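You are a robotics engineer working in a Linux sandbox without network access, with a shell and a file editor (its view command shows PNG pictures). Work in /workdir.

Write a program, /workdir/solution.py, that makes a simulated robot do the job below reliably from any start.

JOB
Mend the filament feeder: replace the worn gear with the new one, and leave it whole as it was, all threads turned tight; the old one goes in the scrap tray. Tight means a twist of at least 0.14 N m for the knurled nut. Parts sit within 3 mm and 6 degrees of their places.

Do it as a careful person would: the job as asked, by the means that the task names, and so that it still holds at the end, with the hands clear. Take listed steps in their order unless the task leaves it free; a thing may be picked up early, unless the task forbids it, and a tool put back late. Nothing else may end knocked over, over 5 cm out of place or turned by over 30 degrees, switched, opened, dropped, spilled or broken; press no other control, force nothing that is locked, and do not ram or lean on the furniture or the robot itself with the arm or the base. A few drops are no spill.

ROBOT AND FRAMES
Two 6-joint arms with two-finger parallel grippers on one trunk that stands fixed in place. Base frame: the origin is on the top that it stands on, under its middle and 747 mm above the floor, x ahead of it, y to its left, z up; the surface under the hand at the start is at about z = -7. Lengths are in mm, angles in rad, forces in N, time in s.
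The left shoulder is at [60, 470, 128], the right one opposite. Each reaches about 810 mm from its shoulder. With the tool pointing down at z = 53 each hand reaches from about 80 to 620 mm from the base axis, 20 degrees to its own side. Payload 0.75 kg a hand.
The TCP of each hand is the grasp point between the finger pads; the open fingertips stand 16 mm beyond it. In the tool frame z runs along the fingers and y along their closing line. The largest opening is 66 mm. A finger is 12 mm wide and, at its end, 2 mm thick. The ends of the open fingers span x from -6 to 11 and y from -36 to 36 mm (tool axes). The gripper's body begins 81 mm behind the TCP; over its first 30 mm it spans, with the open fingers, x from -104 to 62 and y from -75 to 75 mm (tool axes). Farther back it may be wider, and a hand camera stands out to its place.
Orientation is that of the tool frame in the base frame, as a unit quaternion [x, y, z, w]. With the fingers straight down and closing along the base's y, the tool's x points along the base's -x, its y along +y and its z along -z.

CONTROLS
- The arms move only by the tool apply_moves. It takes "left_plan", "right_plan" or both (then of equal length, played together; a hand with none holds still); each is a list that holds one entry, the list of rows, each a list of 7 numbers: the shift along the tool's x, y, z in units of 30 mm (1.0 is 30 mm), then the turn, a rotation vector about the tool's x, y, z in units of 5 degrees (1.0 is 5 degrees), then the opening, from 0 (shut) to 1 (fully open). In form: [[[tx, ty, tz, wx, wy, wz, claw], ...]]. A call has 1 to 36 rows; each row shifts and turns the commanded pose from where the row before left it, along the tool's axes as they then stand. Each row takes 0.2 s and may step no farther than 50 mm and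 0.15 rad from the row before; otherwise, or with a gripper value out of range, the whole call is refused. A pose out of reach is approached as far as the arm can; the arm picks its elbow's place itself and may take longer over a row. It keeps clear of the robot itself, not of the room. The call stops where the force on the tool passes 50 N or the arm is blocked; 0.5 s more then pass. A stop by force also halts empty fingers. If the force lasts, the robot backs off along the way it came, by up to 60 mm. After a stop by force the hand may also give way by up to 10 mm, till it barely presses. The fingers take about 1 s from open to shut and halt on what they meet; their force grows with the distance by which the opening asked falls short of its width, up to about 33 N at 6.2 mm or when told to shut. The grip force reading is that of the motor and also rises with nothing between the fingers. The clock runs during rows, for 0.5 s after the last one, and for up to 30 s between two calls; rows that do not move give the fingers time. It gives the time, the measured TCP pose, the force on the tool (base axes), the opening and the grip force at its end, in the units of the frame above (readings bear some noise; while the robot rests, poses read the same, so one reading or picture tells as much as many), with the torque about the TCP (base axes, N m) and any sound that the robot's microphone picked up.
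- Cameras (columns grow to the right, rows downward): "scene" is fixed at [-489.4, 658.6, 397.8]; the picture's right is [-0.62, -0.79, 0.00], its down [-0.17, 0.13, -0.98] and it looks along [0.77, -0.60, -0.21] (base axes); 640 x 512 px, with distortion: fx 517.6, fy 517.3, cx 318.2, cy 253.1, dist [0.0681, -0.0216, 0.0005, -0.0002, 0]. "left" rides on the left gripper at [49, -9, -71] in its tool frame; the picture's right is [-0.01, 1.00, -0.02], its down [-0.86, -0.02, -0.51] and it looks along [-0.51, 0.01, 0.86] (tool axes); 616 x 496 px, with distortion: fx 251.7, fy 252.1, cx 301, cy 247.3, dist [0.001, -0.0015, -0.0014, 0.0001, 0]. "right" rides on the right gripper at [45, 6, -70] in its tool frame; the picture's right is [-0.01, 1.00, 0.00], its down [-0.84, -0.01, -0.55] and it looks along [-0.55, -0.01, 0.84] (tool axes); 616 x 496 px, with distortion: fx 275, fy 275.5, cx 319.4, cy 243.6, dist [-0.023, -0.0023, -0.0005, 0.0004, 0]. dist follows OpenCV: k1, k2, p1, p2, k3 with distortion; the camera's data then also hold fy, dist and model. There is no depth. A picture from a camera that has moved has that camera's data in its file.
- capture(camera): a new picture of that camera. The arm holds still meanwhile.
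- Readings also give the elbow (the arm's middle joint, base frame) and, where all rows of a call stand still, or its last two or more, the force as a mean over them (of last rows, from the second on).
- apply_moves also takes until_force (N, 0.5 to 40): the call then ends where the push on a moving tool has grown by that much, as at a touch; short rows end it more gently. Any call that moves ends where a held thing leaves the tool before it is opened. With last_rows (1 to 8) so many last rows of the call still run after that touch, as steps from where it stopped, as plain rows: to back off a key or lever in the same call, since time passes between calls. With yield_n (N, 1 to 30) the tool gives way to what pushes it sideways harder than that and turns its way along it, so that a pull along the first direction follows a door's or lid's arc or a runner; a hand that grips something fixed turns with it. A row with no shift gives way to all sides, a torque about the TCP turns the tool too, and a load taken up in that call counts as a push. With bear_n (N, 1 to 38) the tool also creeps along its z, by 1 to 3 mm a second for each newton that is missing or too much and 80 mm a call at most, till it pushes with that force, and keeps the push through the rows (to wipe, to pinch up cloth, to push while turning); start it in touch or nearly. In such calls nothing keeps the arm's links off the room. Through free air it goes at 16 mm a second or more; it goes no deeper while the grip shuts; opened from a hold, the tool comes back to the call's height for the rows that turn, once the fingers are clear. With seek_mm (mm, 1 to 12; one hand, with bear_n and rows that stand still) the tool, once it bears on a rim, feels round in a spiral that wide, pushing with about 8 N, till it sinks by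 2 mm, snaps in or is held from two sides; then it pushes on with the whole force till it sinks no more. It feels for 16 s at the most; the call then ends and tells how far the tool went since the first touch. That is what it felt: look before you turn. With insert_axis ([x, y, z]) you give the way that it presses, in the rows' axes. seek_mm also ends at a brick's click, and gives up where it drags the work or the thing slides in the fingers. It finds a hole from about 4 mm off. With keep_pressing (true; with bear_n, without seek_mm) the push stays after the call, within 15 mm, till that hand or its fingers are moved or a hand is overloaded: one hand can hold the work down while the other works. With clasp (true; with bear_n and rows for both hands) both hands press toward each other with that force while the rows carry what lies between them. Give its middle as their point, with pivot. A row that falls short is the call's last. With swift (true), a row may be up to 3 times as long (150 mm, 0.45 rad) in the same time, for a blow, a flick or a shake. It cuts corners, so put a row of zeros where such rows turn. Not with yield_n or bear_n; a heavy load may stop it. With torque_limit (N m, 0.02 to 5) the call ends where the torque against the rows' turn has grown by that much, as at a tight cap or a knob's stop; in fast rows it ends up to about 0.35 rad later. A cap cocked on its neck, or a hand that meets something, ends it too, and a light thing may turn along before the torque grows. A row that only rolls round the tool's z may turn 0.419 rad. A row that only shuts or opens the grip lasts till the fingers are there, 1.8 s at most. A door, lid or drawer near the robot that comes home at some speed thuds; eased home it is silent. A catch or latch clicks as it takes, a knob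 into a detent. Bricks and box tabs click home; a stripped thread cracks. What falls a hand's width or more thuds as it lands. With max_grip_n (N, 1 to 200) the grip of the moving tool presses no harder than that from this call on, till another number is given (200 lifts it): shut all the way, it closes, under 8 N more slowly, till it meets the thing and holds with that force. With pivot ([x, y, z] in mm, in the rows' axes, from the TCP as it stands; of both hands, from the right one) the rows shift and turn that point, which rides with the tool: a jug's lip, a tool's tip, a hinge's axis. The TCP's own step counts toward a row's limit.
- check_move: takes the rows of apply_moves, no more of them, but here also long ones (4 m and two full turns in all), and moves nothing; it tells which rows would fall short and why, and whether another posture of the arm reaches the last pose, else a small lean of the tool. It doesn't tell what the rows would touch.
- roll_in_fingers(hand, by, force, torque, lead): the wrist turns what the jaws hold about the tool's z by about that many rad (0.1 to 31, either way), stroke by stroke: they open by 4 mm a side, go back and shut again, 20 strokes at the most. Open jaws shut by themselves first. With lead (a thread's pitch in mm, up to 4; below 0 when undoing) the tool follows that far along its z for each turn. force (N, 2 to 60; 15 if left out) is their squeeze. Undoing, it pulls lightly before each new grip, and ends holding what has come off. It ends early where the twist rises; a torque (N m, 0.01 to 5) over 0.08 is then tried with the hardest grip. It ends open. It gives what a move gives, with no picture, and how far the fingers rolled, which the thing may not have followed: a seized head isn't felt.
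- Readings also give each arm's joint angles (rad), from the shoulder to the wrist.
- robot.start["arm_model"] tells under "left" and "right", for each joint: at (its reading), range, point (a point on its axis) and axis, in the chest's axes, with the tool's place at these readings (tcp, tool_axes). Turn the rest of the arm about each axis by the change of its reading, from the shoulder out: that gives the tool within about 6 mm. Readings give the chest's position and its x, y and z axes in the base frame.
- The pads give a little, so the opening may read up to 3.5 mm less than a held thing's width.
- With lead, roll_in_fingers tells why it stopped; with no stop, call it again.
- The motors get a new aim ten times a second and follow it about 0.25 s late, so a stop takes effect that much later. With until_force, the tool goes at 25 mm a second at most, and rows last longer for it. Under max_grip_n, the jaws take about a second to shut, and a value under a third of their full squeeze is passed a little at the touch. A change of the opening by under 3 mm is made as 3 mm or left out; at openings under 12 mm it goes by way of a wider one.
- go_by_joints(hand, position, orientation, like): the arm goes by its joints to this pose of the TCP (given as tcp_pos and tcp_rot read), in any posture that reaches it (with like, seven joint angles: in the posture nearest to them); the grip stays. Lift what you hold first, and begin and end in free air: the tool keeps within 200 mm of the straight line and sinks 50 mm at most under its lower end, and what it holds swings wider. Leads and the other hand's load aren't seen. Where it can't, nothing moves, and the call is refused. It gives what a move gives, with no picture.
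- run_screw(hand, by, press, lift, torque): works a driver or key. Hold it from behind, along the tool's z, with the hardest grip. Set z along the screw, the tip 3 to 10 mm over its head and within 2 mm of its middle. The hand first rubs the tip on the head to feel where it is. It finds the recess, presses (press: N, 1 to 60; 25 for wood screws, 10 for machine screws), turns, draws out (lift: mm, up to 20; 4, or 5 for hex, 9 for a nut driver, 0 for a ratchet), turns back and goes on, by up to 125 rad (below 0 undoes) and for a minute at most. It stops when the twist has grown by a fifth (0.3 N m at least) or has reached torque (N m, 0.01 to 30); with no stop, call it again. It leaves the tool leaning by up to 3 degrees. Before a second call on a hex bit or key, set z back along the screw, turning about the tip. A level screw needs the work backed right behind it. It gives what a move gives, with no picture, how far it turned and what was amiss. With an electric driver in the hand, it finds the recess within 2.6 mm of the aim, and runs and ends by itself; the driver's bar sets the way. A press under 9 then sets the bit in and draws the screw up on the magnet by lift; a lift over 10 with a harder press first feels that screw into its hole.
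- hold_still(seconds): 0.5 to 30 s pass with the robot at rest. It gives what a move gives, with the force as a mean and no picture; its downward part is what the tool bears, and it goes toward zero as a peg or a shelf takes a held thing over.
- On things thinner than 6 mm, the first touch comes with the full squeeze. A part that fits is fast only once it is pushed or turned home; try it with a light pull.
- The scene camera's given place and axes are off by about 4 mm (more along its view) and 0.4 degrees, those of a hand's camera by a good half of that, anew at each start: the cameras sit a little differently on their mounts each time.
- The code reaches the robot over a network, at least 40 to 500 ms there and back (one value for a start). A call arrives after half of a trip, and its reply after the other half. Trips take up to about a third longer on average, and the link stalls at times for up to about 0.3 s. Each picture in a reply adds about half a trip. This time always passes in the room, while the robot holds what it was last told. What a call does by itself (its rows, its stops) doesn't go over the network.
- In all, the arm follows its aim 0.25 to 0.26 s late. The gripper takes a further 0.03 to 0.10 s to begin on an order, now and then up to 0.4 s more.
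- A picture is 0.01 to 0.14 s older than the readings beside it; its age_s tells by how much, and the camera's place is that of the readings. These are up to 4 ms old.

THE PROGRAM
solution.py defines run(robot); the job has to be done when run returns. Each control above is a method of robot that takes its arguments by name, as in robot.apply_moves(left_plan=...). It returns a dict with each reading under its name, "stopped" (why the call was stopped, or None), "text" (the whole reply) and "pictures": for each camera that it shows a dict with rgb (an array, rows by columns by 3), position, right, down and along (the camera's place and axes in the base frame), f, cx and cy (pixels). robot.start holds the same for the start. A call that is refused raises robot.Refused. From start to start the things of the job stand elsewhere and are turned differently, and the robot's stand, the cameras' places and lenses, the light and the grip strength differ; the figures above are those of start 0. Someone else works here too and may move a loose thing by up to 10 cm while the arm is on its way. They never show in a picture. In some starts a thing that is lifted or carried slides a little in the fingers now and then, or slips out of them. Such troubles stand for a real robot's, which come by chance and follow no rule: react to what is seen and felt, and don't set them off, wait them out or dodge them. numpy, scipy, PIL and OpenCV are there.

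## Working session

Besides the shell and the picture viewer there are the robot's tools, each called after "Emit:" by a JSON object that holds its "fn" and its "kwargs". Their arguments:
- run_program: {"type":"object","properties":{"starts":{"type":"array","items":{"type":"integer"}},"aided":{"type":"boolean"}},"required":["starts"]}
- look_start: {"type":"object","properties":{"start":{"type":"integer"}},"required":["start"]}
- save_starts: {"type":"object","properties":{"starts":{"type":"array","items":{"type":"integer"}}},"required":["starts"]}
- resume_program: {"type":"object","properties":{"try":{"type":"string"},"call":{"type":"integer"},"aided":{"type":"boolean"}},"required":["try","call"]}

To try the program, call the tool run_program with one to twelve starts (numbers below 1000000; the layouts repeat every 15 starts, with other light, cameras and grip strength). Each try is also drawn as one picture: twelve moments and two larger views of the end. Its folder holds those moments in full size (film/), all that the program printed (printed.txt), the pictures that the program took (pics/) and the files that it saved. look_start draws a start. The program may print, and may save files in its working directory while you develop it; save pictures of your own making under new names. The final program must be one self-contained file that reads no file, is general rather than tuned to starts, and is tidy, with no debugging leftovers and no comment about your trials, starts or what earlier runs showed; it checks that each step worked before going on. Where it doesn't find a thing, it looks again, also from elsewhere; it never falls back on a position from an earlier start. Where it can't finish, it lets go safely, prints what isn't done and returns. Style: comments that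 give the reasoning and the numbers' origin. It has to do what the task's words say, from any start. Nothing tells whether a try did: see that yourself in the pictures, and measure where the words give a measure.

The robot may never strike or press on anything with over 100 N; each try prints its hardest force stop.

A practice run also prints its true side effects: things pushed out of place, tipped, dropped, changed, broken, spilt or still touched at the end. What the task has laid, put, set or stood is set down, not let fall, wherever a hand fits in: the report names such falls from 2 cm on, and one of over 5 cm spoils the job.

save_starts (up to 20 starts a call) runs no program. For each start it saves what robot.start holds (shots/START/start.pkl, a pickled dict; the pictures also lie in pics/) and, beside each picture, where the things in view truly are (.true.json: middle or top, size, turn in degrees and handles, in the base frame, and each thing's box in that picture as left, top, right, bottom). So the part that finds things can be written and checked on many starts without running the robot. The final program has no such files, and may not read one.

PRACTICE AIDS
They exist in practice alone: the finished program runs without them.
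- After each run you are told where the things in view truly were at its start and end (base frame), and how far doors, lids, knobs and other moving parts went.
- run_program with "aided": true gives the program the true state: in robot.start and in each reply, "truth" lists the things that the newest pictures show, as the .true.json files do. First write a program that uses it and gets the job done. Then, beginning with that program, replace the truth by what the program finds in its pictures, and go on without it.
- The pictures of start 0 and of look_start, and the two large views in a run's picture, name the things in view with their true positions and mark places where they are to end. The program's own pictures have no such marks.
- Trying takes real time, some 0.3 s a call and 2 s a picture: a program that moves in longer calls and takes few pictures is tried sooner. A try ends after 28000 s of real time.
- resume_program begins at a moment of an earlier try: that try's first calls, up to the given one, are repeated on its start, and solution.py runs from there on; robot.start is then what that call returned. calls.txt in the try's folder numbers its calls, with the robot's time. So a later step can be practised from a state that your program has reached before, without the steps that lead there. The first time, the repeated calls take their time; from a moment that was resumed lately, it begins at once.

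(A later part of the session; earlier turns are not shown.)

```bash
cd /workdir && cat src/80_job.py
```

```text
# ---------------------------------------------------------------------------
# The repair.
# ---------------------------------------------------------------------------

SEAT, SCRAP, ASIDE = "on the feeder", "in the scrap tray", "aside"
STROKE = 2.7  # the wrist turns this far either way; its stops are at 3.05
TIGHT = 0.28  # N m, as read: the 0.14 asked for, 0.07 of friction in the wrist, and as much again for its scatter


class Repair:
    def __init__(self, robot):
        self.arms = [Arm(robot, side) for side in ("left", "right")]
        self.bench = Bench()
        self.grip = None  # the held part's pose in the tool frame

    def steps(self):
        """The steps in the order of the feeder's leaflet."""
        bench, step = self.bench, functools.partial
        yield "find the feeder, the trays and the new gear", self.survey
        yield "pull the knob off", step(self.carry, bench.knob, ASIDE)
        for nut in bench.nuts:
            yield f"undo the {nut.name}", step(self.carry, nut, ASIDE)
        yield "lift the cover off", step(self.carry, bench.cover, ASIDE)
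        yield "put the worn gear in the scrap tray", step(self.carry, bench.worn, SCRAP)
        yield "fit the new gear", step(self.carry, bench.new, SEAT)
        yield "put the cover back", step(self.carry, bench.cover, SEAT)
        for nut in bench.nuts:
            yield f"screw the {nut.name} on tight", step(self.fasten, nut)
        yield "press the knob back on", self.fit_knob
        yield "check the work", self.check

    def survey(self):
        self.arms = survey(self.arms, self.bench)
        self.hunt(self.bench.new)

    def check(self):
        bench = self.bench
        unseen = [bench.cover, *bench.nuts, bench.knob]  # the cover hides the gear
        for view in self.looks_at(bench.feeder[:3, 3], 170, None):
            if bench.refit(view) is not None:
                unseen = [part for part in unseen if bench.height_on_peg(view, part) is None]
            if not unseen:
                break
        if not self.is_in_scrap_tray(bench.worn):
            self.hunt(bench.worn)
            self.carry(bench.worn, SCRAP)
        if unseen:
            raise Trouble(f"the {unseen[0].name} is not seen on the feeder")

    @property
    def arm_at_work(self):
        return next(arm for arm in self.arms if not arm.parked)

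    def other(self, arm):
        return self.arms[self.arms[0] is arm]

    def travel(self, arm, goal):
        """Go up, across above the feeder's height, and down to the goal; tells whether the hand got there."""
        park(self.other(arm))
        clear = self.bench.table + 101 * self.bench.size + TIP + 27  # a held gear hangs 12 mm below the fingertips
        for _ in range(3):
            miss = gap(arm.tool, goal)
            if norm(miss[:2]) > 8 or norm(miss[3:]) > 0.1:
                if arm.tool[2, 3] < clear - 5:
                    arm.rise(clear - arm.tool[2, 3], stride=12.0)
                if not arm.move(shifted(goal, UP * max(clear - goal[2, 3], 0)), stride=16.0 if arm.held_width else 30.0):
                    continue
            return arm.lower(goal) < 8
        return False

    def let_go(self, arm):
        """Open the fingers, once whatever they hold rests on something."""
        if arm.held_width:
            arm.lower(shifted(arm.tool, (self.bench.table + TIP - arm.tool[2, 3]) * UP))
            arm.relax()
        if arm.claw == 0 and not arm.parked:
            arm.set_claw(arm.opening + 12)

    # Finding parts.

    def find(self, view, part, sure=False):
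        """The part's pose as this view shows it, or None. If sure, other views have just shown that it is still there."""
        bench = self.bench
        if part.pose is not None:
            return part.pose if bench.locate(view, part, 12) or sure else None
        bench.refit(view)
        height = bench.height_on_peg(view, part)
        return shifted(bench.seat_of(part), (height or 0) * UP) if height is not None or sure else None

    def looks_at(self, place, distance, part):
        for arm, tool in plan_looks(self.arms, self.bench, place, distance, part):
            arm.claw = FULL_OPENING
            self.travel(arm, tool)
            yield arm.look()

    def is_there(self, part):
        """Look closely, from several sides, whether the part is where it is thought to be."""
        bench = self.bench
        if part.pose is not None:
            return bench.identify(list(self.looks_at(part.pose[:3, 3], 70, part)), part)
        for view in self.looks_at(bench.feeder[:3, 3], 220, part):  # the feeder itself may have been moved
            if bench.refit(view, part, reach=110) is not None:
                break
        return any(bench.refit(view, part) is not None and bench.height_on_peg(view, part) is not None
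                   for view in self.looks_at(bench.seat_of(part)[:3, 3], 70, part))

    def hunt(self, part):
        """Find a part that was moved or has fallen. Looks from high up give guesses, and close ones check them."""
        bench = self.bench
        last, rejected = bench.place_of(part)[:3, 3], []
        LOG('HUNT', part.name, last)
        part.pose = upright(last)
        # Things are moved by up to 100 mm, but a fallen part may roll anywhere.
        for middle, reach in ((last, 120), (last, 250), ((300, 250), 250), ((300, -250), 250), ((0, 250), 200), ((0, -250), 200)):
            for view in self.looks_at([*middle[:2], bench.table], 130 + reach / 2, part):
                place = bench.guess_place(view, part, middle, reach, rejected)
                if place is not None:
                    part.pose = upright(place)
                    if self.is_there(part):
                        return
                    rejected.append(place)
        raise Trouble(f"the {part.name} is nowhere to be seen")

    def is_in_scrap_tray(self, part):
        """Find the tray afresh from high up, and the part in it."""
        bench = self.bench
        for view in self.looks_at(bench.scrap_tray.frame[:3, 3], 200, part):
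            if bench.refit_scrap_tray(view) and bench.locate(view, part, 8):
                return bench.scrap_tray.depth(part.pose[:3, 3]) > 8
        return False

    # Moving parts.

    def carry(self, part, where):
        """Take a part somewhere, starting afresh whenever it isn't where it was, or slips."""
        bench, failed, sure = self.bench, [], False
        for _ in range(14):
            LOG('=== carry', part.name, where, part.tilt)
            plan, leg = self.next_leg(part, where, failed)
            try:
                if self.take(part, plan.start, sure) and self.deliver(part, plan, leg):
                    if leg is where:
                        return
                    continue
                failed.append(plan.start)
            except Slip:
                self.note_slip(part, plan.start.arm)
            sure = self.is_there(part)
            if not sure:
                self.hunt(part)
            if where is ASIDE and bench.place_of(part)[2, 3] < bench.table + 8:
                return
        raise Trouble(f"the {part.name} could not be put {where}")

    def next_leg(self, part, where, failed):
        """A plan and where it leads. A part may first have to be stood up, or set where the other hand can take over."""
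        bench = self.bench
        plan_for = functools.partial(plan_carry, self.arms, bench, part, failed)
        if where is SCRAP:
            plan = plan_for(bench.scrap_spots())
        elif where is SEAT and not part.tilt:
            plan = plan_for([(bench.seat_of(part), 0)], to_seat=True)
        else:
            plan, where = plan_for(bench.free_spots(part, self.arms), tipping=where is SEAT), ASIDE
        if plan is None:
            plan, where = plan_for(bench.free_spots(part, self.arms, shared=not part.tilt)), ASIDE
        if plan is None:
            raise Trouble(f"no hand can get at the {part.name}")
        return plan, where

    def note_slip(self, part, arm):
        """The first guess is that it fell straight down, be that onto its peg or onto the table."""
        LOG('SLIP', part.name, arm.tool[:3, 3])
        place = (arm.tool @ self.grip)[:2, 3]
        over_peg = norm(place - self.bench.seat_of(part)[:2, 3]) < 25
        part.pose, part.tilt = None if over_peg else upright([*place, self.bench.table]), 0
        arm.set_claw(part.width + 8)  # the fingers may have shut on the peg

    def deliver(self, part, plan, where):
        if plan.end.pitch != plan.start.pitch:  # describe it as it will stand once the hand leans the other way
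            tool, tilt = plan.start.arm.tool, max(part.tilt - 90, 0)
            frame = upright((tool @ self.grip)[:3, 3], yaw_of(tool) + np.pi * (plan.start.pitch < 0))
            self.grip, part.tilt = inverse(tool) @ frame @ part.rests[part.tilt] @ inverse(part.rests[tilt]), tilt
        return self.put_on(part, plan.end) if where is SEAT else self.put_down(part, plan, where)

    def take(self, part, grasp, sure):
        """Grip a part and lift it clear; tells whether it was there to be gripped."""
        arm, seated, width = grasp.arm, part.pose is None, span(part, grasp)
        arm.claw = min(width + (8 if seated else grasp.gap), FULL_OPENING)
        hover = UP * max(22, seated * (part.travel + 5))
        if not self.travel(arm, shifted(hand_on(part, self.bench.place_of(part), grasp), hover)):
            return False
        frame = self.find(arm.look(), part, sure)
        if frame is None:
            return False
        goal = hand_on(part, frame, grasp)
        if norm(arm.miss(goal)[:2]) > 2:
            arm.settle(shifted(goal, UP * (arm.tool[2, 3] - goal[2, 3] - 2)), within=1.0, height=3.0)
        frame = self.find(arm.look(), part, sure) if arm.lower(goal) < 4 else None
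        if frame is None:
            LOG('  not lowered, or not seen', arm.miss(goal)[:3])
            return False
        arm.settle(hand_on(part, frame, grasp), within=0.5 if seated else 1.0)
        if seated and part.kind is NUT:
            self.unscrew(arm, part)
        elif not self.close_on(arm, frame, width):
            arm.set_claw(max(width, arm.opening) + 8)
            return False
        elif seated:
            self.pull_off(arm, part)
        if seated:
            part.pose = frame
            arm.rise(part.travel + 4, stride=4.0)
        return True

    def close_on(self, arm, frame, width):
        gripped = arm.grip(width)
        self.grip = inverse(arm.tool) @ frame
        self.grip[1, 3] = 0  # the fingers centre it
        LOG('  grip', gripped, arm.opening, self.grip[:3, 3])
        return gripped

    def see_grip(self, arm, view, part):
        """Measure how the part sits in the fingers, where it may have slid or swung."""
        pinch = arm.tool @ PINCH
        starts = [arm.tool @ self.grip, search(view, part.shape, arm.tool @ self.grip, 8)[0]]
        best = 0.31
        for start, tilt in itertools.product(starts, (0.01, 0.2)):
            held = inverse(pinch) @ start
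            step, support = fit(lambda x: [(view, part.shape, pinch @ nudge(x) @ held)], [3, 1, 2, 0.01, tilt, 0.02], NEAR * 2)
            if support > best + 0.04:  # a freer fit has to be clearly better
                best, self.grip = support, PINCH @ nudge(step) @ held
                LOG('  in hand', part.name, tilt, support, step * [1, 1, 1, 57, 57, 57], self.grip[:3, 3])

    def draw(self, arm, part, forces=(4, 6)):
        """Pull on a gripped part with each force in turn; tells whether it came loose.

        If it stays fast, or the feeder comes along, the hand goes back."""
        start, feeder = arm.tool, self.bench.feeder
        for force in forces:
            arm.press(force * UP)
            LOG('    pull', force, arm.tool[:3, 3] - start[:3, 3], arm.force)
            if 1.2 < arm.tool[2, 3] - start[2, 3] < 4:
                arm.move(shifted(start, 5.5 * UP), stride=1.5, exact=True, blockable=True)
            if arm.tool[2, 3] - start[2, 3] >= 3:
                break
        risen = arm.tool[2, 3] - start[2, 3]
        LOG('  draw', part.name, risen, arm.force, arm.heard)
        if risen >= 3:
            along = self.bench.refit(arm.look().without(part.shape, arm.tool @ self.grip), part)
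            LOG('  along', along)
            if along is not None and along < risen / 2:
                return True
            self.bench.feeder = feeder
            arm.move(start, stride=1.5, exact=True, blockable=True)
        arm.relax()
        return False

    def pull_off(self, arm, part):
        """A push fit can hold up to 20 N, more than the feeder's 12 N weight; the other hand then holds that down."""
        if not self.draw(arm, part, (4, 6, 8, 9)):
            with self.holding_down(self.other(arm)):
                if not self.draw(arm, part, range(10, 30, 2)):
                    raise Trouble(f"the {part.name} does not come off")

    @contextlib.contextmanager
    def holding_down(self, arm):
        """For the time being, this hand presses the feeder on the table with 20 N."""
        descent, (far, _, near, above) = plan_hold(arm, self.other(arm), self.bench)
        at_rest = arm.joints
        arm.set_claw(0)
        arm.swing_to(descent[0])
        came_down = np.abs(arm.joints - descent[0]).max() < 0.05 and arm.aim_at(*descent[1:])
        try:
            if not (came_down and arm.move(near, stride=10.0, exact=True) and arm.move(above, stride=3.0, exact=True)):
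                raise Trouble(f"the {arm.side} hand was stopped on its way to hold the feeder down")
            arm.lower(shifted(above, -14 * UP))
            for force in (10, 20, 20):
                arm.press(-force * UP)
            LOG('  holding', apply(inverse(self.bench.feeder), (arm.tool @ TIPS)[:3, 3]), arm.force)
            yield
        finally:
            if came_down:
                arm.press(0 * UP)
                arm.rise(8, stride=3.0)
                arm.move(far, stride=10.0, exact=True)
            arm.aim_at(*np.linspace(arm.joints, descent[0], 7)[1:])
            arm.swing_to(at_rest)
            park(arm)

    def put_down(self, part, plan, where):
        """Set the held part down as planned, or else on another free spot; tells whether it is seen where it is wanted."""
        bench, arm, target = self.bench, plan.end.arm, plan.target
        if where is SCRAP:  # the tray may have been moved
            spot = inverse(bench.scrap_tray.frame) @ target
            self.travel(arm, shifted(hand_on(part, target, plan.end), 130 * UP))
            target = bench.scrap_tray.frame @ spot if bench.refit_scrap_tray(arm.look()) else None
        if target is None or not self.set_down(part, target, plan.end):
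            self.set_aside(part, plan.end)
        return bench.locate(arm.look(), part, 8) and (where is ASIDE or self.is_in_scrap_tray(part))

    def set_down(self, part, target, grasp):
        """Lower the held part by touch. It is let go only if it stopped at the expected height; tells whether it was."""
        arm = grasp.arm
        if self.travel(arm, shifted(hand_on(part, target, grasp), 25 * UP)):
            self.see_grip(arm, arm.look(), part)
            goal = upright(target[:3, 3], yaw_of(arm.tool @ self.grip)) @ inverse(self.grip)
            height = arm.lower(shifted(goal, -12 * UP), force=7.0) - 12
            LOG('  set down', height, arm.force)
            if height < 5:
                arm.relax()
                held = arm.tool @ self.grip
                part.pose = upright(held[:3, 3], yaw_of(held))
                arm.set_claw(arm.opening + grasp.gap)
                arm.rise(22)
                return True
        self.bench.avoid(target)
        return False

    def set_aside(self, part, grasp):
        for _ in range(4):
            ends = [(cost + extra, target, end) for target, extra in self.bench.free_spots(part, [grasp.arm])
                    for end, cost in grasps_at([grasp.arm], self.bench, part, target, [grasp.pitch]).items()]
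            if ends and self.set_down(part, *min(ends, key=lambda end: end[0])[1:]):
                return
        raise Trouble(f"there is no room to set the {part.name} down")

    def put_on(self, part, grasp):
        """Put the held part on its peg; tells whether it is seen to sit there. Failing that, it is set down again."""
        arm, bench = grasp.arm, self.bench
        if part.kind is NUT:  # the wrist is wound back for a whole stroke
            grasp = grasp._replace(turn=arm.azimuth(bench.seat_of(part)[:3, 3]) + 2.5 - yaw_of(bench.feeder))
        for _ in range(4):
            goal = self.line_up(part, grasp)
            if goal is None:
                break
            if self.slide_on(arm, part, goal):
                if part.kind is NUT:  # a first stroke starts it on its thread
                    arm.press(-2 * UP)
                    arm.roll_to(STROKE)
                arm.relax()
                arm.set_claw(part.width + 8)
                part.pose = None
                arm.rise(max(20, part.travel))
                frame = self.find(arm.look(), part)
                return frame is not None and frame[2, 3] < bench.seat_of(part)[2, 3] + part.kind.proud + 2
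            arm.rise(part.travel + 12 - self.height_held(arm, part), stride=3.0)
        self.set_aside(part, grasp)
        return False

    def line_up(self, part, grasp):
        """Bring the held part above its peg. Gives the tool's pose at which it is seated; None if it needs a new grip."""
        arm, bench = grasp.arm, self.bench
        for height in (14, 100, 14):  # from higher up, a feeder that was moved comes into view again
            self.travel(arm, shifted(hand_on(part, bench.seat_of(part), grasp), (part.travel + height) * UP))
            view = arm.look()
            self.see_grip(arm, view, part)
            held = arm.tool @ self.grip
            if bench.refit(view.without(part.shape, held), reach=height + 10) is not None and height < 20:
                goal = upright(bench.seat_of(part)[:3, 3], yaw_of(bench.feeder if part.kind in (COVER, KNOB) else held))
                goal = goal @ inverse(self.grip)
                lean = norm(gap(arm.tool, goal)[3:5])
                # A nut turns about the wrist's axis, so it has to be gripped on that axis.
                askew = lean > 0.07 or abs(self.grip[0, 3]) > 2 if part.kind is NUT else lean > 0.25
                return None if askew else goal
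        return None

    def height_held(self, arm, part):
        return (arm.tool @ self.grip)[2, 3] - self.bench.seat_of(part)[2, 3]

    def slide_on(self, arm, part, goal):
        """Lower the held part over its peg; tells whether it went down."""
        arm.heard = ""
        arm.move(shifted(goal, (part.travel + 7) * UP), shifted(goal, (part.travel + 2) * UP), stride=1.5, exact=True)
        arm.settle(shifted(goal, (part.travel + 2) * UP), within=0.4)
        arm.lower(shifted(goal, (part.travel - 6) * UP), force=7.0)
        touch = self.height_held(arm, part)
        LOG('  touch', touch - part.travel, arm.miss(goal)[:3] @ self.bench.feeder[:3, :3], arm.force)
        if touch > part.travel - 1.5:  # the holes leave about 0.6 mm of play, which is about what the pictures tell
            arm.seek()
            LOG('  sought', self.height_held(arm, part) - part.travel, arm.miss(goal)[:3] @ self.bench.feeder[:3, :3], arm.force)
            if self.height_held(arm, part) > touch - 2:
                return False
        if part.kind is NUT:  # it rests on its thread
            return True
        arm.lower(shifted(arm.tool, -(self.height_held(arm, part) + 8) * UP))
        LOG('  down', self.height_held(arm, part), arm.force)
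        return self.height_held(arm, part) < part.kind.proud + 3

    def fit_knob(self):
        """Pressed in a grip, the knob would slide between the pads, so the shut fingertips push on its top."""
        knob = self.bench.knob
        for _ in range(3):
            self.carry(knob, SEAT)
            arm = self.arm_at_work
            top = apply(self.bench.seat_of(knob), knob.height * UP)
            on_top = shifted(arm.tool, top - apply(arm.tool, TIP_MIDDLE))
            arm.set_claw(0)
            arm.move(shifted(on_top, 4 * UP), stride=1.5, exact=True)
            arm.settle(shifted(on_top, 4 * UP), within=1.0, height=2.0)
            arm.lower(shifted(on_top, -2 * UP))
            for force in range(8, 41, 4):  # push fits take up to 28 N
                if not arm.heard_snap:
                    arm.press(-force * UP)
                    LOG('  press', force, arm.miss(on_top)[:3], arm.force, arm.heard)
            arm.press(0 * UP)
            arm.rise(25)
            if arm.heard_snap:
                return
        raise Trouble("the knob does not snap home")

    # Turning the nuts. Their thread is 4 mm long, and a stroke takes 0.7 mm of that.

    def regrip_nut(self, arm, nut, wrist):
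        """Open, wind the wrist round, and grip the nut dead centre: off centre, a turn drags the feeder about.

        Gives the nut's height above its seat, or NaN if the picture doesn't tell."""
        bench = self.bench
        for _ in range(3):
            arm.set_claw(nut.width + 11)
            arm.relax()
            arm.roll_to(wrist)
            view = arm.look()
            bench.refit(view.without(nut.shape, shifted(bench.seat_of(nut), 2 * UP)), nut)
            height = bench.height_on_peg(view, nut)
            frame = shifted(bench.seat_of(nut), UP * (2 if height is None else height))
            goal = fingers_down(frame[:3, 3] + (TIP + nut.hold) * UP, yaw_of(arm.tool))
            arm.settle(goal)
            if self.close_on(arm, frame, nut.width) and abs(arm.miss(goal)[2]) < 4.5:
                return np.nan if height is None else height
        arm.set_claw(nut.width + 11)
        raise Slip

    def feeder_turn(self, arm, nut, before):
        """How far the feeder has turned along with the nut; the pictures tell that to about 0.005 rad."""
        self.bench.refit(arm.look().without(nut.shape, arm.tool @ self.grip), nut)
        return abs(gap(before, self.bench.feeder)[5])

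    def unscrew(self, arm, nut):
        """The first bit is turned slowly and checked, since a tight nut can take the whole feeder round with it."""
        for stroke in range(14):
            height = self.regrip_nut(arm, nut, STROKE)
            if stroke == 0:
                arm.roll_to(STROKE - 0.2, stride=0.05)
                if self.feeder_turn(arm, nut, self.bench.feeder) > 0.05:
                    with self.holding_down(self.other(arm)):
                        arm.roll_to(STROKE - 0.6, stride=0.05)
            arm.roll_to(-STROKE)
            if not height < 2.7 and self.draw(arm, nut):
                return
        raise Trouble(f"the {nut.name} does not come off")

    def fasten(self, nut):
        for _ in range(3):
            self.carry(nut, SEAT)
            place = self.bench.seat_of(nut)[:3, 3] + (TIP + nut.hold + 4) * UP
            arm = self.arm_at_work
            arm.claw = nut.width + 11
            self.travel(arm, fingers_down(place, yaw_of(arm.tool)))
            try:
                tight = self.screw_down(arm, nut)
            except Slip:
                tight = False
            arm.set_claw(nut.width + 11)
            arm.rise(25)
            if self.find(arm.look(), nut) is not None and tight:
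                return
        raise Trouble(f"the {nut.name} does not get tight")

    def screw_down(self, arm, nut):
        """Tells whether the nut got tight on its seat.

        A stop comes 0.25 s late and a light feeder turns along at 0.15 N m, so the last strokes are slow and stop early.
        That can happen by chance, too, so the nut is down only if the next stroke stops at once."""
        for _ in range(20):
            height = self.regrip_nut(arm, nut, -STROKE)
            stride, limit = (0.41, 0.12) if height > 1.9 else (0.12, 0.05)
            arm.roll_to(STROKE, stride=stride, torque_limit=limit)
            LOG('  stroke', height, arm.wrist, arm.twist)
            if arm.wrist < 0.8 - STROKE and self.tighten(arm, nut):
                return not height > 1.9
        return False

    def tighten(self, arm, nut):
        """Turn on in small steps until three readings in a row show the twist; tells whether it was reached."""
        twists, feeder, helped = [0.0, 0.0], self.bench.feeder, False
        with contextlib.ExitStack() as stack:
            while min(twists[-3:]) < TIGHT and len(twists) < 60:
                arm.roll_to(arm.wrist + 0.04 * (twists[-1] < TIGHT))
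                twists.append(arm.twist)
                turned = self.feeder_turn(arm, nut, feeder) if len(twists) % 2 else 0
                if turned > 0.025 and not helped:
                    stack.enter_context(self.holding_down(self.other(arm)))
                    helped = True
                elif turned > 0.15:
                    raise Trouble("the feeder turns although it is held down")
        LOG('  tighten', arm.wrist, np.array(twists))
        return np.mean(twists[-3:]) > 0.22  # pads that grip badly slip first; this still leaves 0.15 beyond the friction


def run(robot):
    robot = BEGIN(robot)
    repair = Repair(robot)
    steps = list(repair.steps())
    try:
        while steps:
            steps[0][1]()
            steps.pop(0)
            CHECKPOINT(repair, len(steps))
    except (Trouble, robot.Refused) as trouble:
        LOG('TROUBLE', traceback.format_exc())
        print(f"Stopped: {trouble}. Not done: {'; '.join(name for name, _ in steps)}.")
    for arm in repair.arms:
        with contextlib.suppress(Trouble, Slip, robot.Refused):
            repair.let_go(arm)
        with contextlib.suppress(Trouble, robot.Refused):
            park(arm)
```

```bash
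cd /workdir && cat src/10_geom.py src/20_shapes.py src/30_vision.py src/35_models.py
```

```text
import collections
import contextlib
import copy
import functools
import itertools

import cv2
import numpy as np
from scipy.optimize import least_squares
from scipy.spatial.transform import Rotation

# ---------------------------------------------------------------------------
# Geometry. Poses are 4x4 matrices; lengths are mm and angles rad.
# ---------------------------------------------------------------------------

norm = np.linalg.norm
UP = np.array([0.0, 0.0, 1.0])


def turn(vector):
    return cv2.Rodrigues(np.asarray(vector, float))[0]


def turn_of(matrix):
    return Rotation.from_matrix(matrix[:3, :3]).as_rotvec()


def pose(place=(0, 0, 0), rotation=None):
    out = np.eye(4)
    out[:3, 3] = place
    if rotation is not None:
        out[:3, :3] = rotation
    return out


def upright(place, yaw=0.0):
    return pose(place, turn([0, 0, yaw]))


def fingers_down(place, yaw, pitch=0.0):
    """A tool pose. The hand camera faces along yaw; pitch > 0 makes it look more steeply down."""
    return pose(place, turn([0, 0, yaw]) @ np.diag([-1.0, 1, -1]) @ turn([0, pitch, 0]))


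def inverse(frame):
    return pose(-frame[:3, :3].T @ frame[:3, 3], frame[:3, :3].T)


def apply(frame, points):
    return np.asarray(points, float) @ frame[:3, :3].T + frame[:3, 3]


def shifted(frame, by):
    return pose(frame[:3, 3] + by, frame[:3, :3])


def nudge(step):
    """The pose of a small step: three shifts, then a rotation vector."""
    return pose(step[:3], turn(step[3:6]))


def step_of(frame):
    return np.r_[frame[:3, 3], turn_of(frame)]


def gap(start, goal):
    """Shift and turn from one pose to another, in the axes that both are given in."""
    return np.r_[goal[:3, 3] - start[:3, 3], turn_of(goal[:3, :3] @ start[:3, :3].T)]


def yaw_of(frame):
    """Heading from the y axis, which is level both for upright parts and for the tool."""
    return np.arctan2(-frame[0, 1], frame[1, 1])


def wrap(angle, period=2 * np.pi):
    return (angle + period / 2) % period - period / 2


def heading(yaw):
    return np.array([np.cos(yaw), np.sin(yaw), 0.0])


# ---------------------------------------------------------------------------
# Shapes: sets of convex solids whose edges are matched to the pictures.
# ---------------------------------------------------------------------------

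def unit(vectors):
    return vectors / norm(vectors, axis=-1, keepdims=True)


class Solid:
    """The convex body between two anticlockwise rings of corners, with points along its edges.

    The side edges of a smooth solid show only where they are its contour. A solid of
    weight 0 is not matched; it only hides what lies behind it."""

    def __init__(self, lower, upper, smooth=False, spacing=2.0, weight=1.0):
        self.lower, self.upper, self.style = lower, upper, (smooth, spacing, weight)
        up = unit(np.cross(upper[1] - upper[0], upper[2] - upper[1]))
        outward = unit(np.cross(np.roll(lower, -1, 0) - lower, upper - lower))
        rows = []

        def edge(start, end, face, other_face, contour_only):
            count = max(1, round(norm(end - start) / spacing))
            for share in (np.arange(count) + 0.5) / count:
                rows.append([*start + share * (end - start), *unit(end - start), *face, *other_face,
                             contour_only, weight * norm(end - start) / count])

        for i in range(len(lower)):
            edge(upper[i - 1], upper[i], outward[i - 1], up, False)
            edge(lower[i - 1], lower[i], outward[i - 1], -up, False)
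            edge(lower[i], upper[i], outward[i - 1], outward[i], smooth)
        rows = np.array(rows)
        self.points, self.tangents, self.face_a, self.face_b = (rows[:, k:k + 3] for k in (0, 3, 6, 9))
        self.smooth, self.lengths = rows[:, 12] > 0, rows[:, 13]
        self.normals = np.vstack([outward, up, -up])
        self.offsets = np.r_[(outward * lower).sum(1), upper[0] @ up, -lower[0] @ up]
        self.corners = np.vstack([lower, upper])

    def moved(self, frame):
        return Solid(apply(frame, self.lower), apply(frame, self.upper), *self.style)


def level(outline, z):
    return np.c_[outline, np.full(len(outline), z)]


def rectangle(length, width, x=0.0, y=0.0):
    return np.array([[1, 1], [-1, 1], [-1, -1], [1, -1]]) * [length / 2, width / 2] + [x, y]


def circle(radius, x=0.0, sides=24):
    angles = np.arange(sides) * 2 * np.pi / sides
    return np.c_[x + radius * np.cos(angles), radius * np.sin(angles)]


def box(length, width, low, high, x=0.0, y=0.0, **more):
    outline = rectangle(length, width, x, y)
    return Solid(level(outline, low), level(outline, high), **more)


def drum(radius, low, high, x=0.0, **more):
    outline = circle(radius, x, 32 if radius > 7.5 else 16)
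    return Solid(level(outline, low), level(outline, high), smooth=True, **more)


class Shape:
    def __init__(self, *solids):
        self.solids = solids
        for name in ("points", "tangents", "face_a", "face_b", "smooth", "lengths", "normals", "offsets", "corners"):
            setattr(self, name, np.concatenate([getattr(solid, name) for solid in solids]))
        self.first_face = np.cumsum([0] + [len(solid.offsets) for solid in solids[:-1]])

    def moved(self, frame):
        return Shape(*(solid.moved(frame) for solid in self.solids))

    def __add__(self, other):
        return Shape(*self.solids, *other.solids)

    def clearance(self, points):
        """How far each point is outside the solids, at the least."""
        return np.maximum.reduceat(points @ self.normals.T - self.offsets, self.first_face, axis=1).min(1)

    def hides(self, eye, points, margin=-0.05):
        """Which points lie behind the solids, grown by the margin. Shrunk by a hair, none hides its own edges."""
        rays = eye - points
        reach = norm(rays, axis=1, keepdims=True)
        slope = (rays / reach) @ self.normals.T + 1e-12
        cross = (self.offsets + margin - points @ self.normals.T) / slope
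        enter = np.maximum.reduceat(np.where(slope < 0, cross, 0), self.first_face, axis=1)
        leave = np.minimum.reduceat(np.where(slope > 0, cross, reach), self.first_face, axis=1)
        return (np.minimum(leave, reach) > np.maximum(enter, 0)).any(1)

    def edges_seen_from(self, eye):
        rays = eye - self.points
        a, b = (rays * self.face_a).sum(1) > 0, (rays * self.face_b).sum(1) > 0
        index = np.flatnonzero(np.where(self.smooth, a != b, a | b) & (self.lengths > 0))
        return index[~self.hides(eye, self.points[index])]


# ---------------------------------------------------------------------------
# Vision: pictures, and fitting shapes to the edges in them.
# ---------------------------------------------------------------------------

def camera_pose(picture):
    axes = np.transpose([picture["right"], picture["down"], picture["along"]])
    return pose(picture["position"], Rotation.from_matrix(axes).as_matrix())


class View:
    """A picture, the pose of its camera, and a mask of the pixels that the hand hides."""

    def __init__(self, picture, camera):
        self.rgb = picture["rgb"]
        self.image = cv2.GaussianBlur(self.rgb.astype(np.float32), (0, 0), 0.6)
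        self.size = np.array(self.rgb.shape[1::-1])
        self.focal = np.array([picture["f"], picture.get("fy", picture["f"])])
        self.middle = np.array([picture["cx"], picture["cy"]])
        self.distortion = np.array(picture.get("dist", np.zeros(5)), float)
        self.camera = camera
        self.hidden = np.zeros(self.rgb.shape[:2], bool)

    def pixels(self, points):
        seen = apply(inverse(self.camera), points)
        depth = np.maximum(seen[..., 2], 1.0)
        x, y = seen[..., 0] / depth, seen[..., 1] / depth
        k1, k2, p1, p2, k3 = self.distortion
        r = x * x + y * y
        radial = r * (k1 + r * (k2 + r * k3))
        bend = np.stack([x * radial + 2 * p1 * x * y + p2 * (r + 2 * x * x),
                         y * radial + 2 * p2 * x * y + p1 * (r + 2 * y * y)], -1)
        # The polynomial runs wild beyond the picture's corners, which lie at r < 3.
        return (np.stack([x, y], -1) + bend * (r < 3.5)[..., None]) * self.focal + self.middle

    def on_level(self, pixels, z):
        """Where the pixels' rays meet the height z."""
        matrix = np.array([[self.focal[0], 0, self.middle[0]], [0, self.focal[1], self.middle[1]], [0, 0, 1]])
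        flat = cv2.undistortPoints(np.asarray(pixels, float).reshape(-1, 1, 2), matrix, self.distortion)[:, 0]
        rays = np.c_[flat, np.ones(len(flat))] @ self.camera[:3, :3].T
        return self.camera[:3, 3] + rays * (z - self.camera[2, 3]) / np.minimum(rays[:, 2:], -1e-3)

    def shows(self, pixels):
        inside = np.clip(pixels, 3, self.size - 4)
        return (inside == pixels).all(-1) & ~self.hidden[inside[..., 1].astype(int), inside[..., 0].astype(int)]

    def colours(self, pixels):
        grid = np.asarray(pixels, np.float32).reshape(len(pixels), -1, 2)
        found = cv2.remap(self.image, grid[..., 0], grid[..., 1], cv2.INTER_CUBIC, borderMode=cv2.BORDER_REPLICATE)
        return found.reshape(*pixels.shape[:-1], 3)

    def outline(self, shape, frame, grow=3):
        """The pixels that a shape covers."""
        mask = np.zeros(self.hidden.shape, np.uint8)
        for solid in shape.solids:
            corners = np.round(self.pixels(apply(frame, solid.corners))).clip(-9999, 9999)
            cv2.fillConvexPoly(mask, cv2.convexHull(corners.astype(np.int32)), 1)
        return cv2.dilate(mask, np.ones((2 * grow + 1,) * 2, np.uint8)) > 0

    def masked(self, mask):
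        other = copy.copy(self)
        vars(other).pop("edge_maps", None)
        other.hidden = self.hidden | mask
        return other

    def without(self, shape, frame):
        """The same view with this shape's pixels counted as hidden too."""
        return self.masked(self.outline(shape, frame))

    def without_edges(self, shape, frame):
        """Hides only the shape's edges, so that what lies on it can still be found."""
        edges, mask = Edges(self, shape, frame), np.zeros(self.hidden.shape, np.uint8)
        along = 2 * edges.normals[:, ::-1] * [1, -1]
        cv2.polylines(mask, np.stack([edges.pixels - along, edges.pixels + along], 1).round().astype(np.int32), False, 1, 3)
        return self.masked(mask > 0)

    def edge_maps(self):
        """For eight directions, how clearly the colour changes along that direction rather than across it."""
        dx, dy = cv2.Sobel(self.image, -1, 1, 0) / 8, cv2.Sobel(self.image, -1, 0, 1) / 8
        slopes = [norm(dx * float(np.cos(a)) + dy * float(np.sin(a)), axis=2) for a in np.arange(8) * np.pi / 8]
        usable = np.pad(~self.hidden[4:-4, 4:-4], 4)
        return np.array([cv2.GaussianBlur(np.clip((slopes[k] - slopes[k - 4]) / 12, 0, 1) * usable, (0, 0), 1.5)
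                         for k in range(8)])


class Edges:
    """The points of a shape's edges that a view should show, with their normals in the picture."""

    def __init__(self, view, shape, frame, hidden_too=False):
        index = shape.edges_seen_from(apply(inverse(frame), view.camera[:3, 3]))
        index = index[view.shows(view.pixels(apply(frame, shape.points[index]))) | hidden_too]
        self.view, self.points = view, shape.points[index]
        self.pixels = view.pixels(apply(frame, self.points))
        along = (view.pixels(apply(frame, self.points + 0.1 * shape.tangents[index])) - self.pixels) / 0.1 + 1e-9
        self.normals = unit(along[:, ::-1] * [1, -1])
        # Points under 3 px apart look at the same pixels, so they share one vote.
        self.votes = np.minimum(1, norm(along, axis=1) * shape.lengths[index] / 3)

    def offsets(self, frame):
        return ((self.view.pixels(apply(frame, self.points)) - self.pixels) * self.normals).sum(1)

    def steps(self, reach):
        """Place and clearness (0 to 1) of the four strongest colour steps along each normal."""
        if not len(self.pixels):
            return np.zeros((0, 4)), np.zeros((0, 4))
        places = np.arange(-reach - 1, reach + 1.01, 0.5)
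        line = self.pixels[:, None] + places[:, None] * self.normals[:, None]
        profile = sum(self.view.colours(line + side * self.normals[:, None, ::-1] * [1, -1]) for side in (-1, 0, 1)) / 3
        slope = norm(profile[:, 2:] - profile[:, :-2], axis=2)
        before, here, after = slope[:, :-2], slope[:, 1:-1], slope[:, 2:]
        peaks = np.where((here > before) & (here >= after), here, 0)
        places = places[2:-2] + np.clip(0.25 * (before - after) / np.minimum(before - 2 * here + after, -1e-6), -1, 1)
        best = np.argsort(-peaks, 1)[:, :4]
        # The cameras' grain alone gives slopes of up to about 3 grey levels a pixel.
        return np.take_along_axis(places, best, 1), np.clip((np.take_along_axis(peaks, best, 1) - 3) / 15, 0, 1)


NEAR = ((8, 4), (5, 2), (3, 1.2), (3, 0.7))  # stages of a fit: search reach and tolerance, in pixels
FAR = ((20, 10), (14, 6)) + NEAR


def fit(sightings, spread, stages=NEAR):
    """The parameters that lay the shapes' edges on edges in the pictures, and the support found for them.

    sightings(parameters) lists (view, shape, pose); the parameters are expected within spread of zero.
    Support is at most 0.77; a right fit gives 0.5 to 0.7, and chance some 0.2."""
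    spread = np.asarray(spread, float)
    state, basis, support = np.zeros(len(spread)), np.eye(len(spread)), 0.0
    for reach, tolerance in stages:
        edges = [Edges(*sighting) for sighting in sightings(state * spread)]
        votes = np.concatenate([e.votes for e in edges])
        if votes.sum() < 5:
            return state * spread, 0.0
        places, clearness = (np.concatenate(part) for part in zip(*(e.steps(reach) for e in edges)))
        jacobian = np.transpose([np.concatenate([e.offsets(frame) for e, (_, _, frame) in
                                                 zip(edges, sightings((state + 1e-3 * b) * spread))]) / 1e-3 for b in basis])
        step = np.zeros(len(spread))
        for _ in range(6):
            pull = clearness * np.exp(-0.5 * ((places - (jacobian @ step)[:, None]) / tolerance) ** 2) + 1e-12
            trust = votes * pull.sum(1) / (pull.sum(1) + 0.3)
            weighted = jacobian.T * trust / (2 * tolerance) ** 2
            step = np.linalg.solve(weighted @ jacobian + basis, weighted @ ((pull * places).sum(1) / pull.sum(1)) - state)
        state, support = state + step, trust.sum() / votes.sum()
    return state * spread, support


def fit_pose(views, shape, frame, spread, stages=NEAR):
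    """Fit one shape; spread is given as shifts and turns in the shape's own axes."""
    step, support = fit(lambda x: [(view, shape, frame @ nudge(x)) for view in views], spread, stages)
    return frame @ nudge(step), support


def search(view, shape, frame, reach, yaws=(0.0,), allowed=None):
    """Slide the shape over the level, up to reach mm each way and at these turns; gives the best pose and its match.

    allowed(places) may tell which places are worth a try."""
    stride = 2 * norm(apply(frame, shape.corners.mean(0)) - view.camera[:3, 3]) / view.focal[0]  # two pixels
    ticks = np.arange(-np.ceil(reach / stride), np.ceil(reach / stride) + 1) * stride
    shifts = level(np.reshape(np.meshgrid(ticks, ticks), (2, -1)).T, 0)
    if allowed:
        shifts = shifts[allowed(frame[:3, 3] + shifts)]
    best = frame, 0.0
    for yaw in yaws if len(shifts) else ():
        turned = frame @ upright([0, 0, 0], yaw)
        edges = Edges(view, shape, turned, hidden_too=True)
        directions = np.round(np.arctan2(edges.normals[:, 1], edges.normals[:, 0]) * 8 / np.pi).astype(int) % 8
        for batch in np.array_split(shifts, 1 + len(shifts) // 1000):
            pixels = view.pixels(apply(turned, edges.points) + batch[:, None]).clip(0, view.size - 1).round().astype(int)
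            scores = view.edge_maps[directions, pixels[..., 1], pixels[..., 0]] @ edges.votes / (edges.votes.sum() + 1)
            if scores.max() > best[1]:
                best = shifted(turned, batch[scores.argmax()]), scores.max()
    return best


# ---------------------------------------------------------------------------
# Models. All sizes were measured from hand-camera pictures, to about 0.3 mm.
# ---------------------------------------------------------------------------

FULL_OPENING = 66.0
TIP = 16.0  # the fingertips stand this far beyond the TCP
TIP_MIDDLE = [3.2, 0, TIP]


@functools.lru_cache(maxsize=None)
def fingers(opening, length):
    """The last so many mm of both fingers, in the tool frame."""
    end = TIP - 0.7  # the rounded tip looks this much shorter
    at_tip = np.array([-1.8, 8.3, 0.0, 1.1])  # x from, x to, inner face, outer face
    flare = np.array([-0.353, 0.189, 0.095, 0.463])  # their change for each mm back from the tip

    def section(side, back):
        x0, x1, inner, outer = at_tip + back * flare
        return level(rectangle(x1 - x0, outer - inner, (x0 + x1) / 2, side * (opening + inner + outer) / 2), end - back)

    shape = Shape(*(Solid(section(side, length), section(side, 0), spacing=length / 20) for side in (1, -1)))
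    shape.lengths[shape.points[:, 2] < end - length + 0.01] = 0  # the cut is no real edge
    return shape


# The hand behind the fingers: their rail, the camera, a bracket opposite that, and the wrist.
HOUSING = Shape(box(48, 152, -115, -74, spacing=16), box(42, 44, -92, -60, x=43, spacing=16),
                box(96, 52, -165, -98, x=-72, spacing=16), box(70, 70, -240, -115, spacing=30))
# The robot's trunk: a round foot, and a pole that leans backwards.
TRUNK = Shape(drum(60, -15, 100), Solid(level(circle(30), 100), level(circle(30, -100), 500)))
POLE = np.array([-30.0, 0.0])  # at the height of a working hand

SHAFT, STUD = 2.0, 38.0  # x of the motor's shaft and of the two studs
SHAFT_TOP, STUD_TOP = 97.3, 92.4
FOOT = (129.0, 99.0, 13.0)


def feeder_body():
    """Origin: the middle of the foot, on the table. x runs along the cover, away from the idler."""
    solids = [box(*FOOT[:2], 0, FOOT[2]), box(42, 42, 13, 47, x=SHAFT, weight=0), box(93, 53, 47.3, 54),  # motor, plate
              drum(3.7, 54, SHAFT_TOP, x=SHAFT), drum(8.2, 54, 66.9, x=-18.6), drum(2.2, 66, 69.8, x=-18.6)]  # idler
    for side in (1, -1):
        across = pose([-10, 0, 58], turn([-side * np.pi / 2, 0, 0]))
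        solids += [drum(6.8, 54, 76, x=side * STUD, weight=0.5), drum(2.3, 76, STUD_TOP, x=side * STUD),  # pillar
                   box(9.3, 12, 54, 62.8, x=-10, y=side * 20.5),  # filament guide, with its tube and cap
                   drum(3.7, 26.5, 35, weight=0).moved(across), drum(3.3, 35, 37.8).moved(across)]
    return Shape(*solids)


# A part's origin is the middle of its underside. A thin drum that ends flush with a face is a hole.
Kind = collections.namedtuple("Kind", [
    "shape",
    "seat",   # its height in the feeder
    "peg",    # the top of what it slides over
    "proud",  # how far above its seat it rests until it is screwed or pressed home
    "hold",   # the fingertips' height above its underside: off the idler (gear) or the cover (nut, knob)
    "waist",  # the height at which it is pinched to be stood up again
    "tilts",  # the tilts, in degrees, at which it can come to rest; a gear or cover is the same either way up
])
GEAR = Kind(Shape(drum(10.35, 0, 20.2), drum(4.2, 19, 20.2), drum(4.2, 0, 1)),
            seat=54, peg=SHAFT_TOP, proud=0, hold=10.5, waist=11, tilts=(0, 90))
COVER = Kind(Shape(box(94, 36, 0, 8), drum(7, 7, 8, x=SHAFT), drum(2.8, 7, 8, x=STUD), drum(2.8, 7, 8, x=-STUD)),
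             seat=76, peg=STUD_TOP, proud=0, hold=1.5, waist=4, tilts=(0,))
NUT = Kind(Shape(drum(7, 0, 4), drum(10.9, 4, 13), drum(2.7, 12, 13), drum(2.7, 0, 1)),
           seat=84, peg=STUD_TOP, proud=4.2, hold=4, waist=9, tilts=(0, 45, 90, 180))
KNOB = Kind(Shape(drum(13.75, 0, 14), drum(4.2, 0, 1)),
            seat=87, peg=SHAFT_TOP, proud=1.5, hold=2, waist=9, tilts=(0, 90, 180))
```

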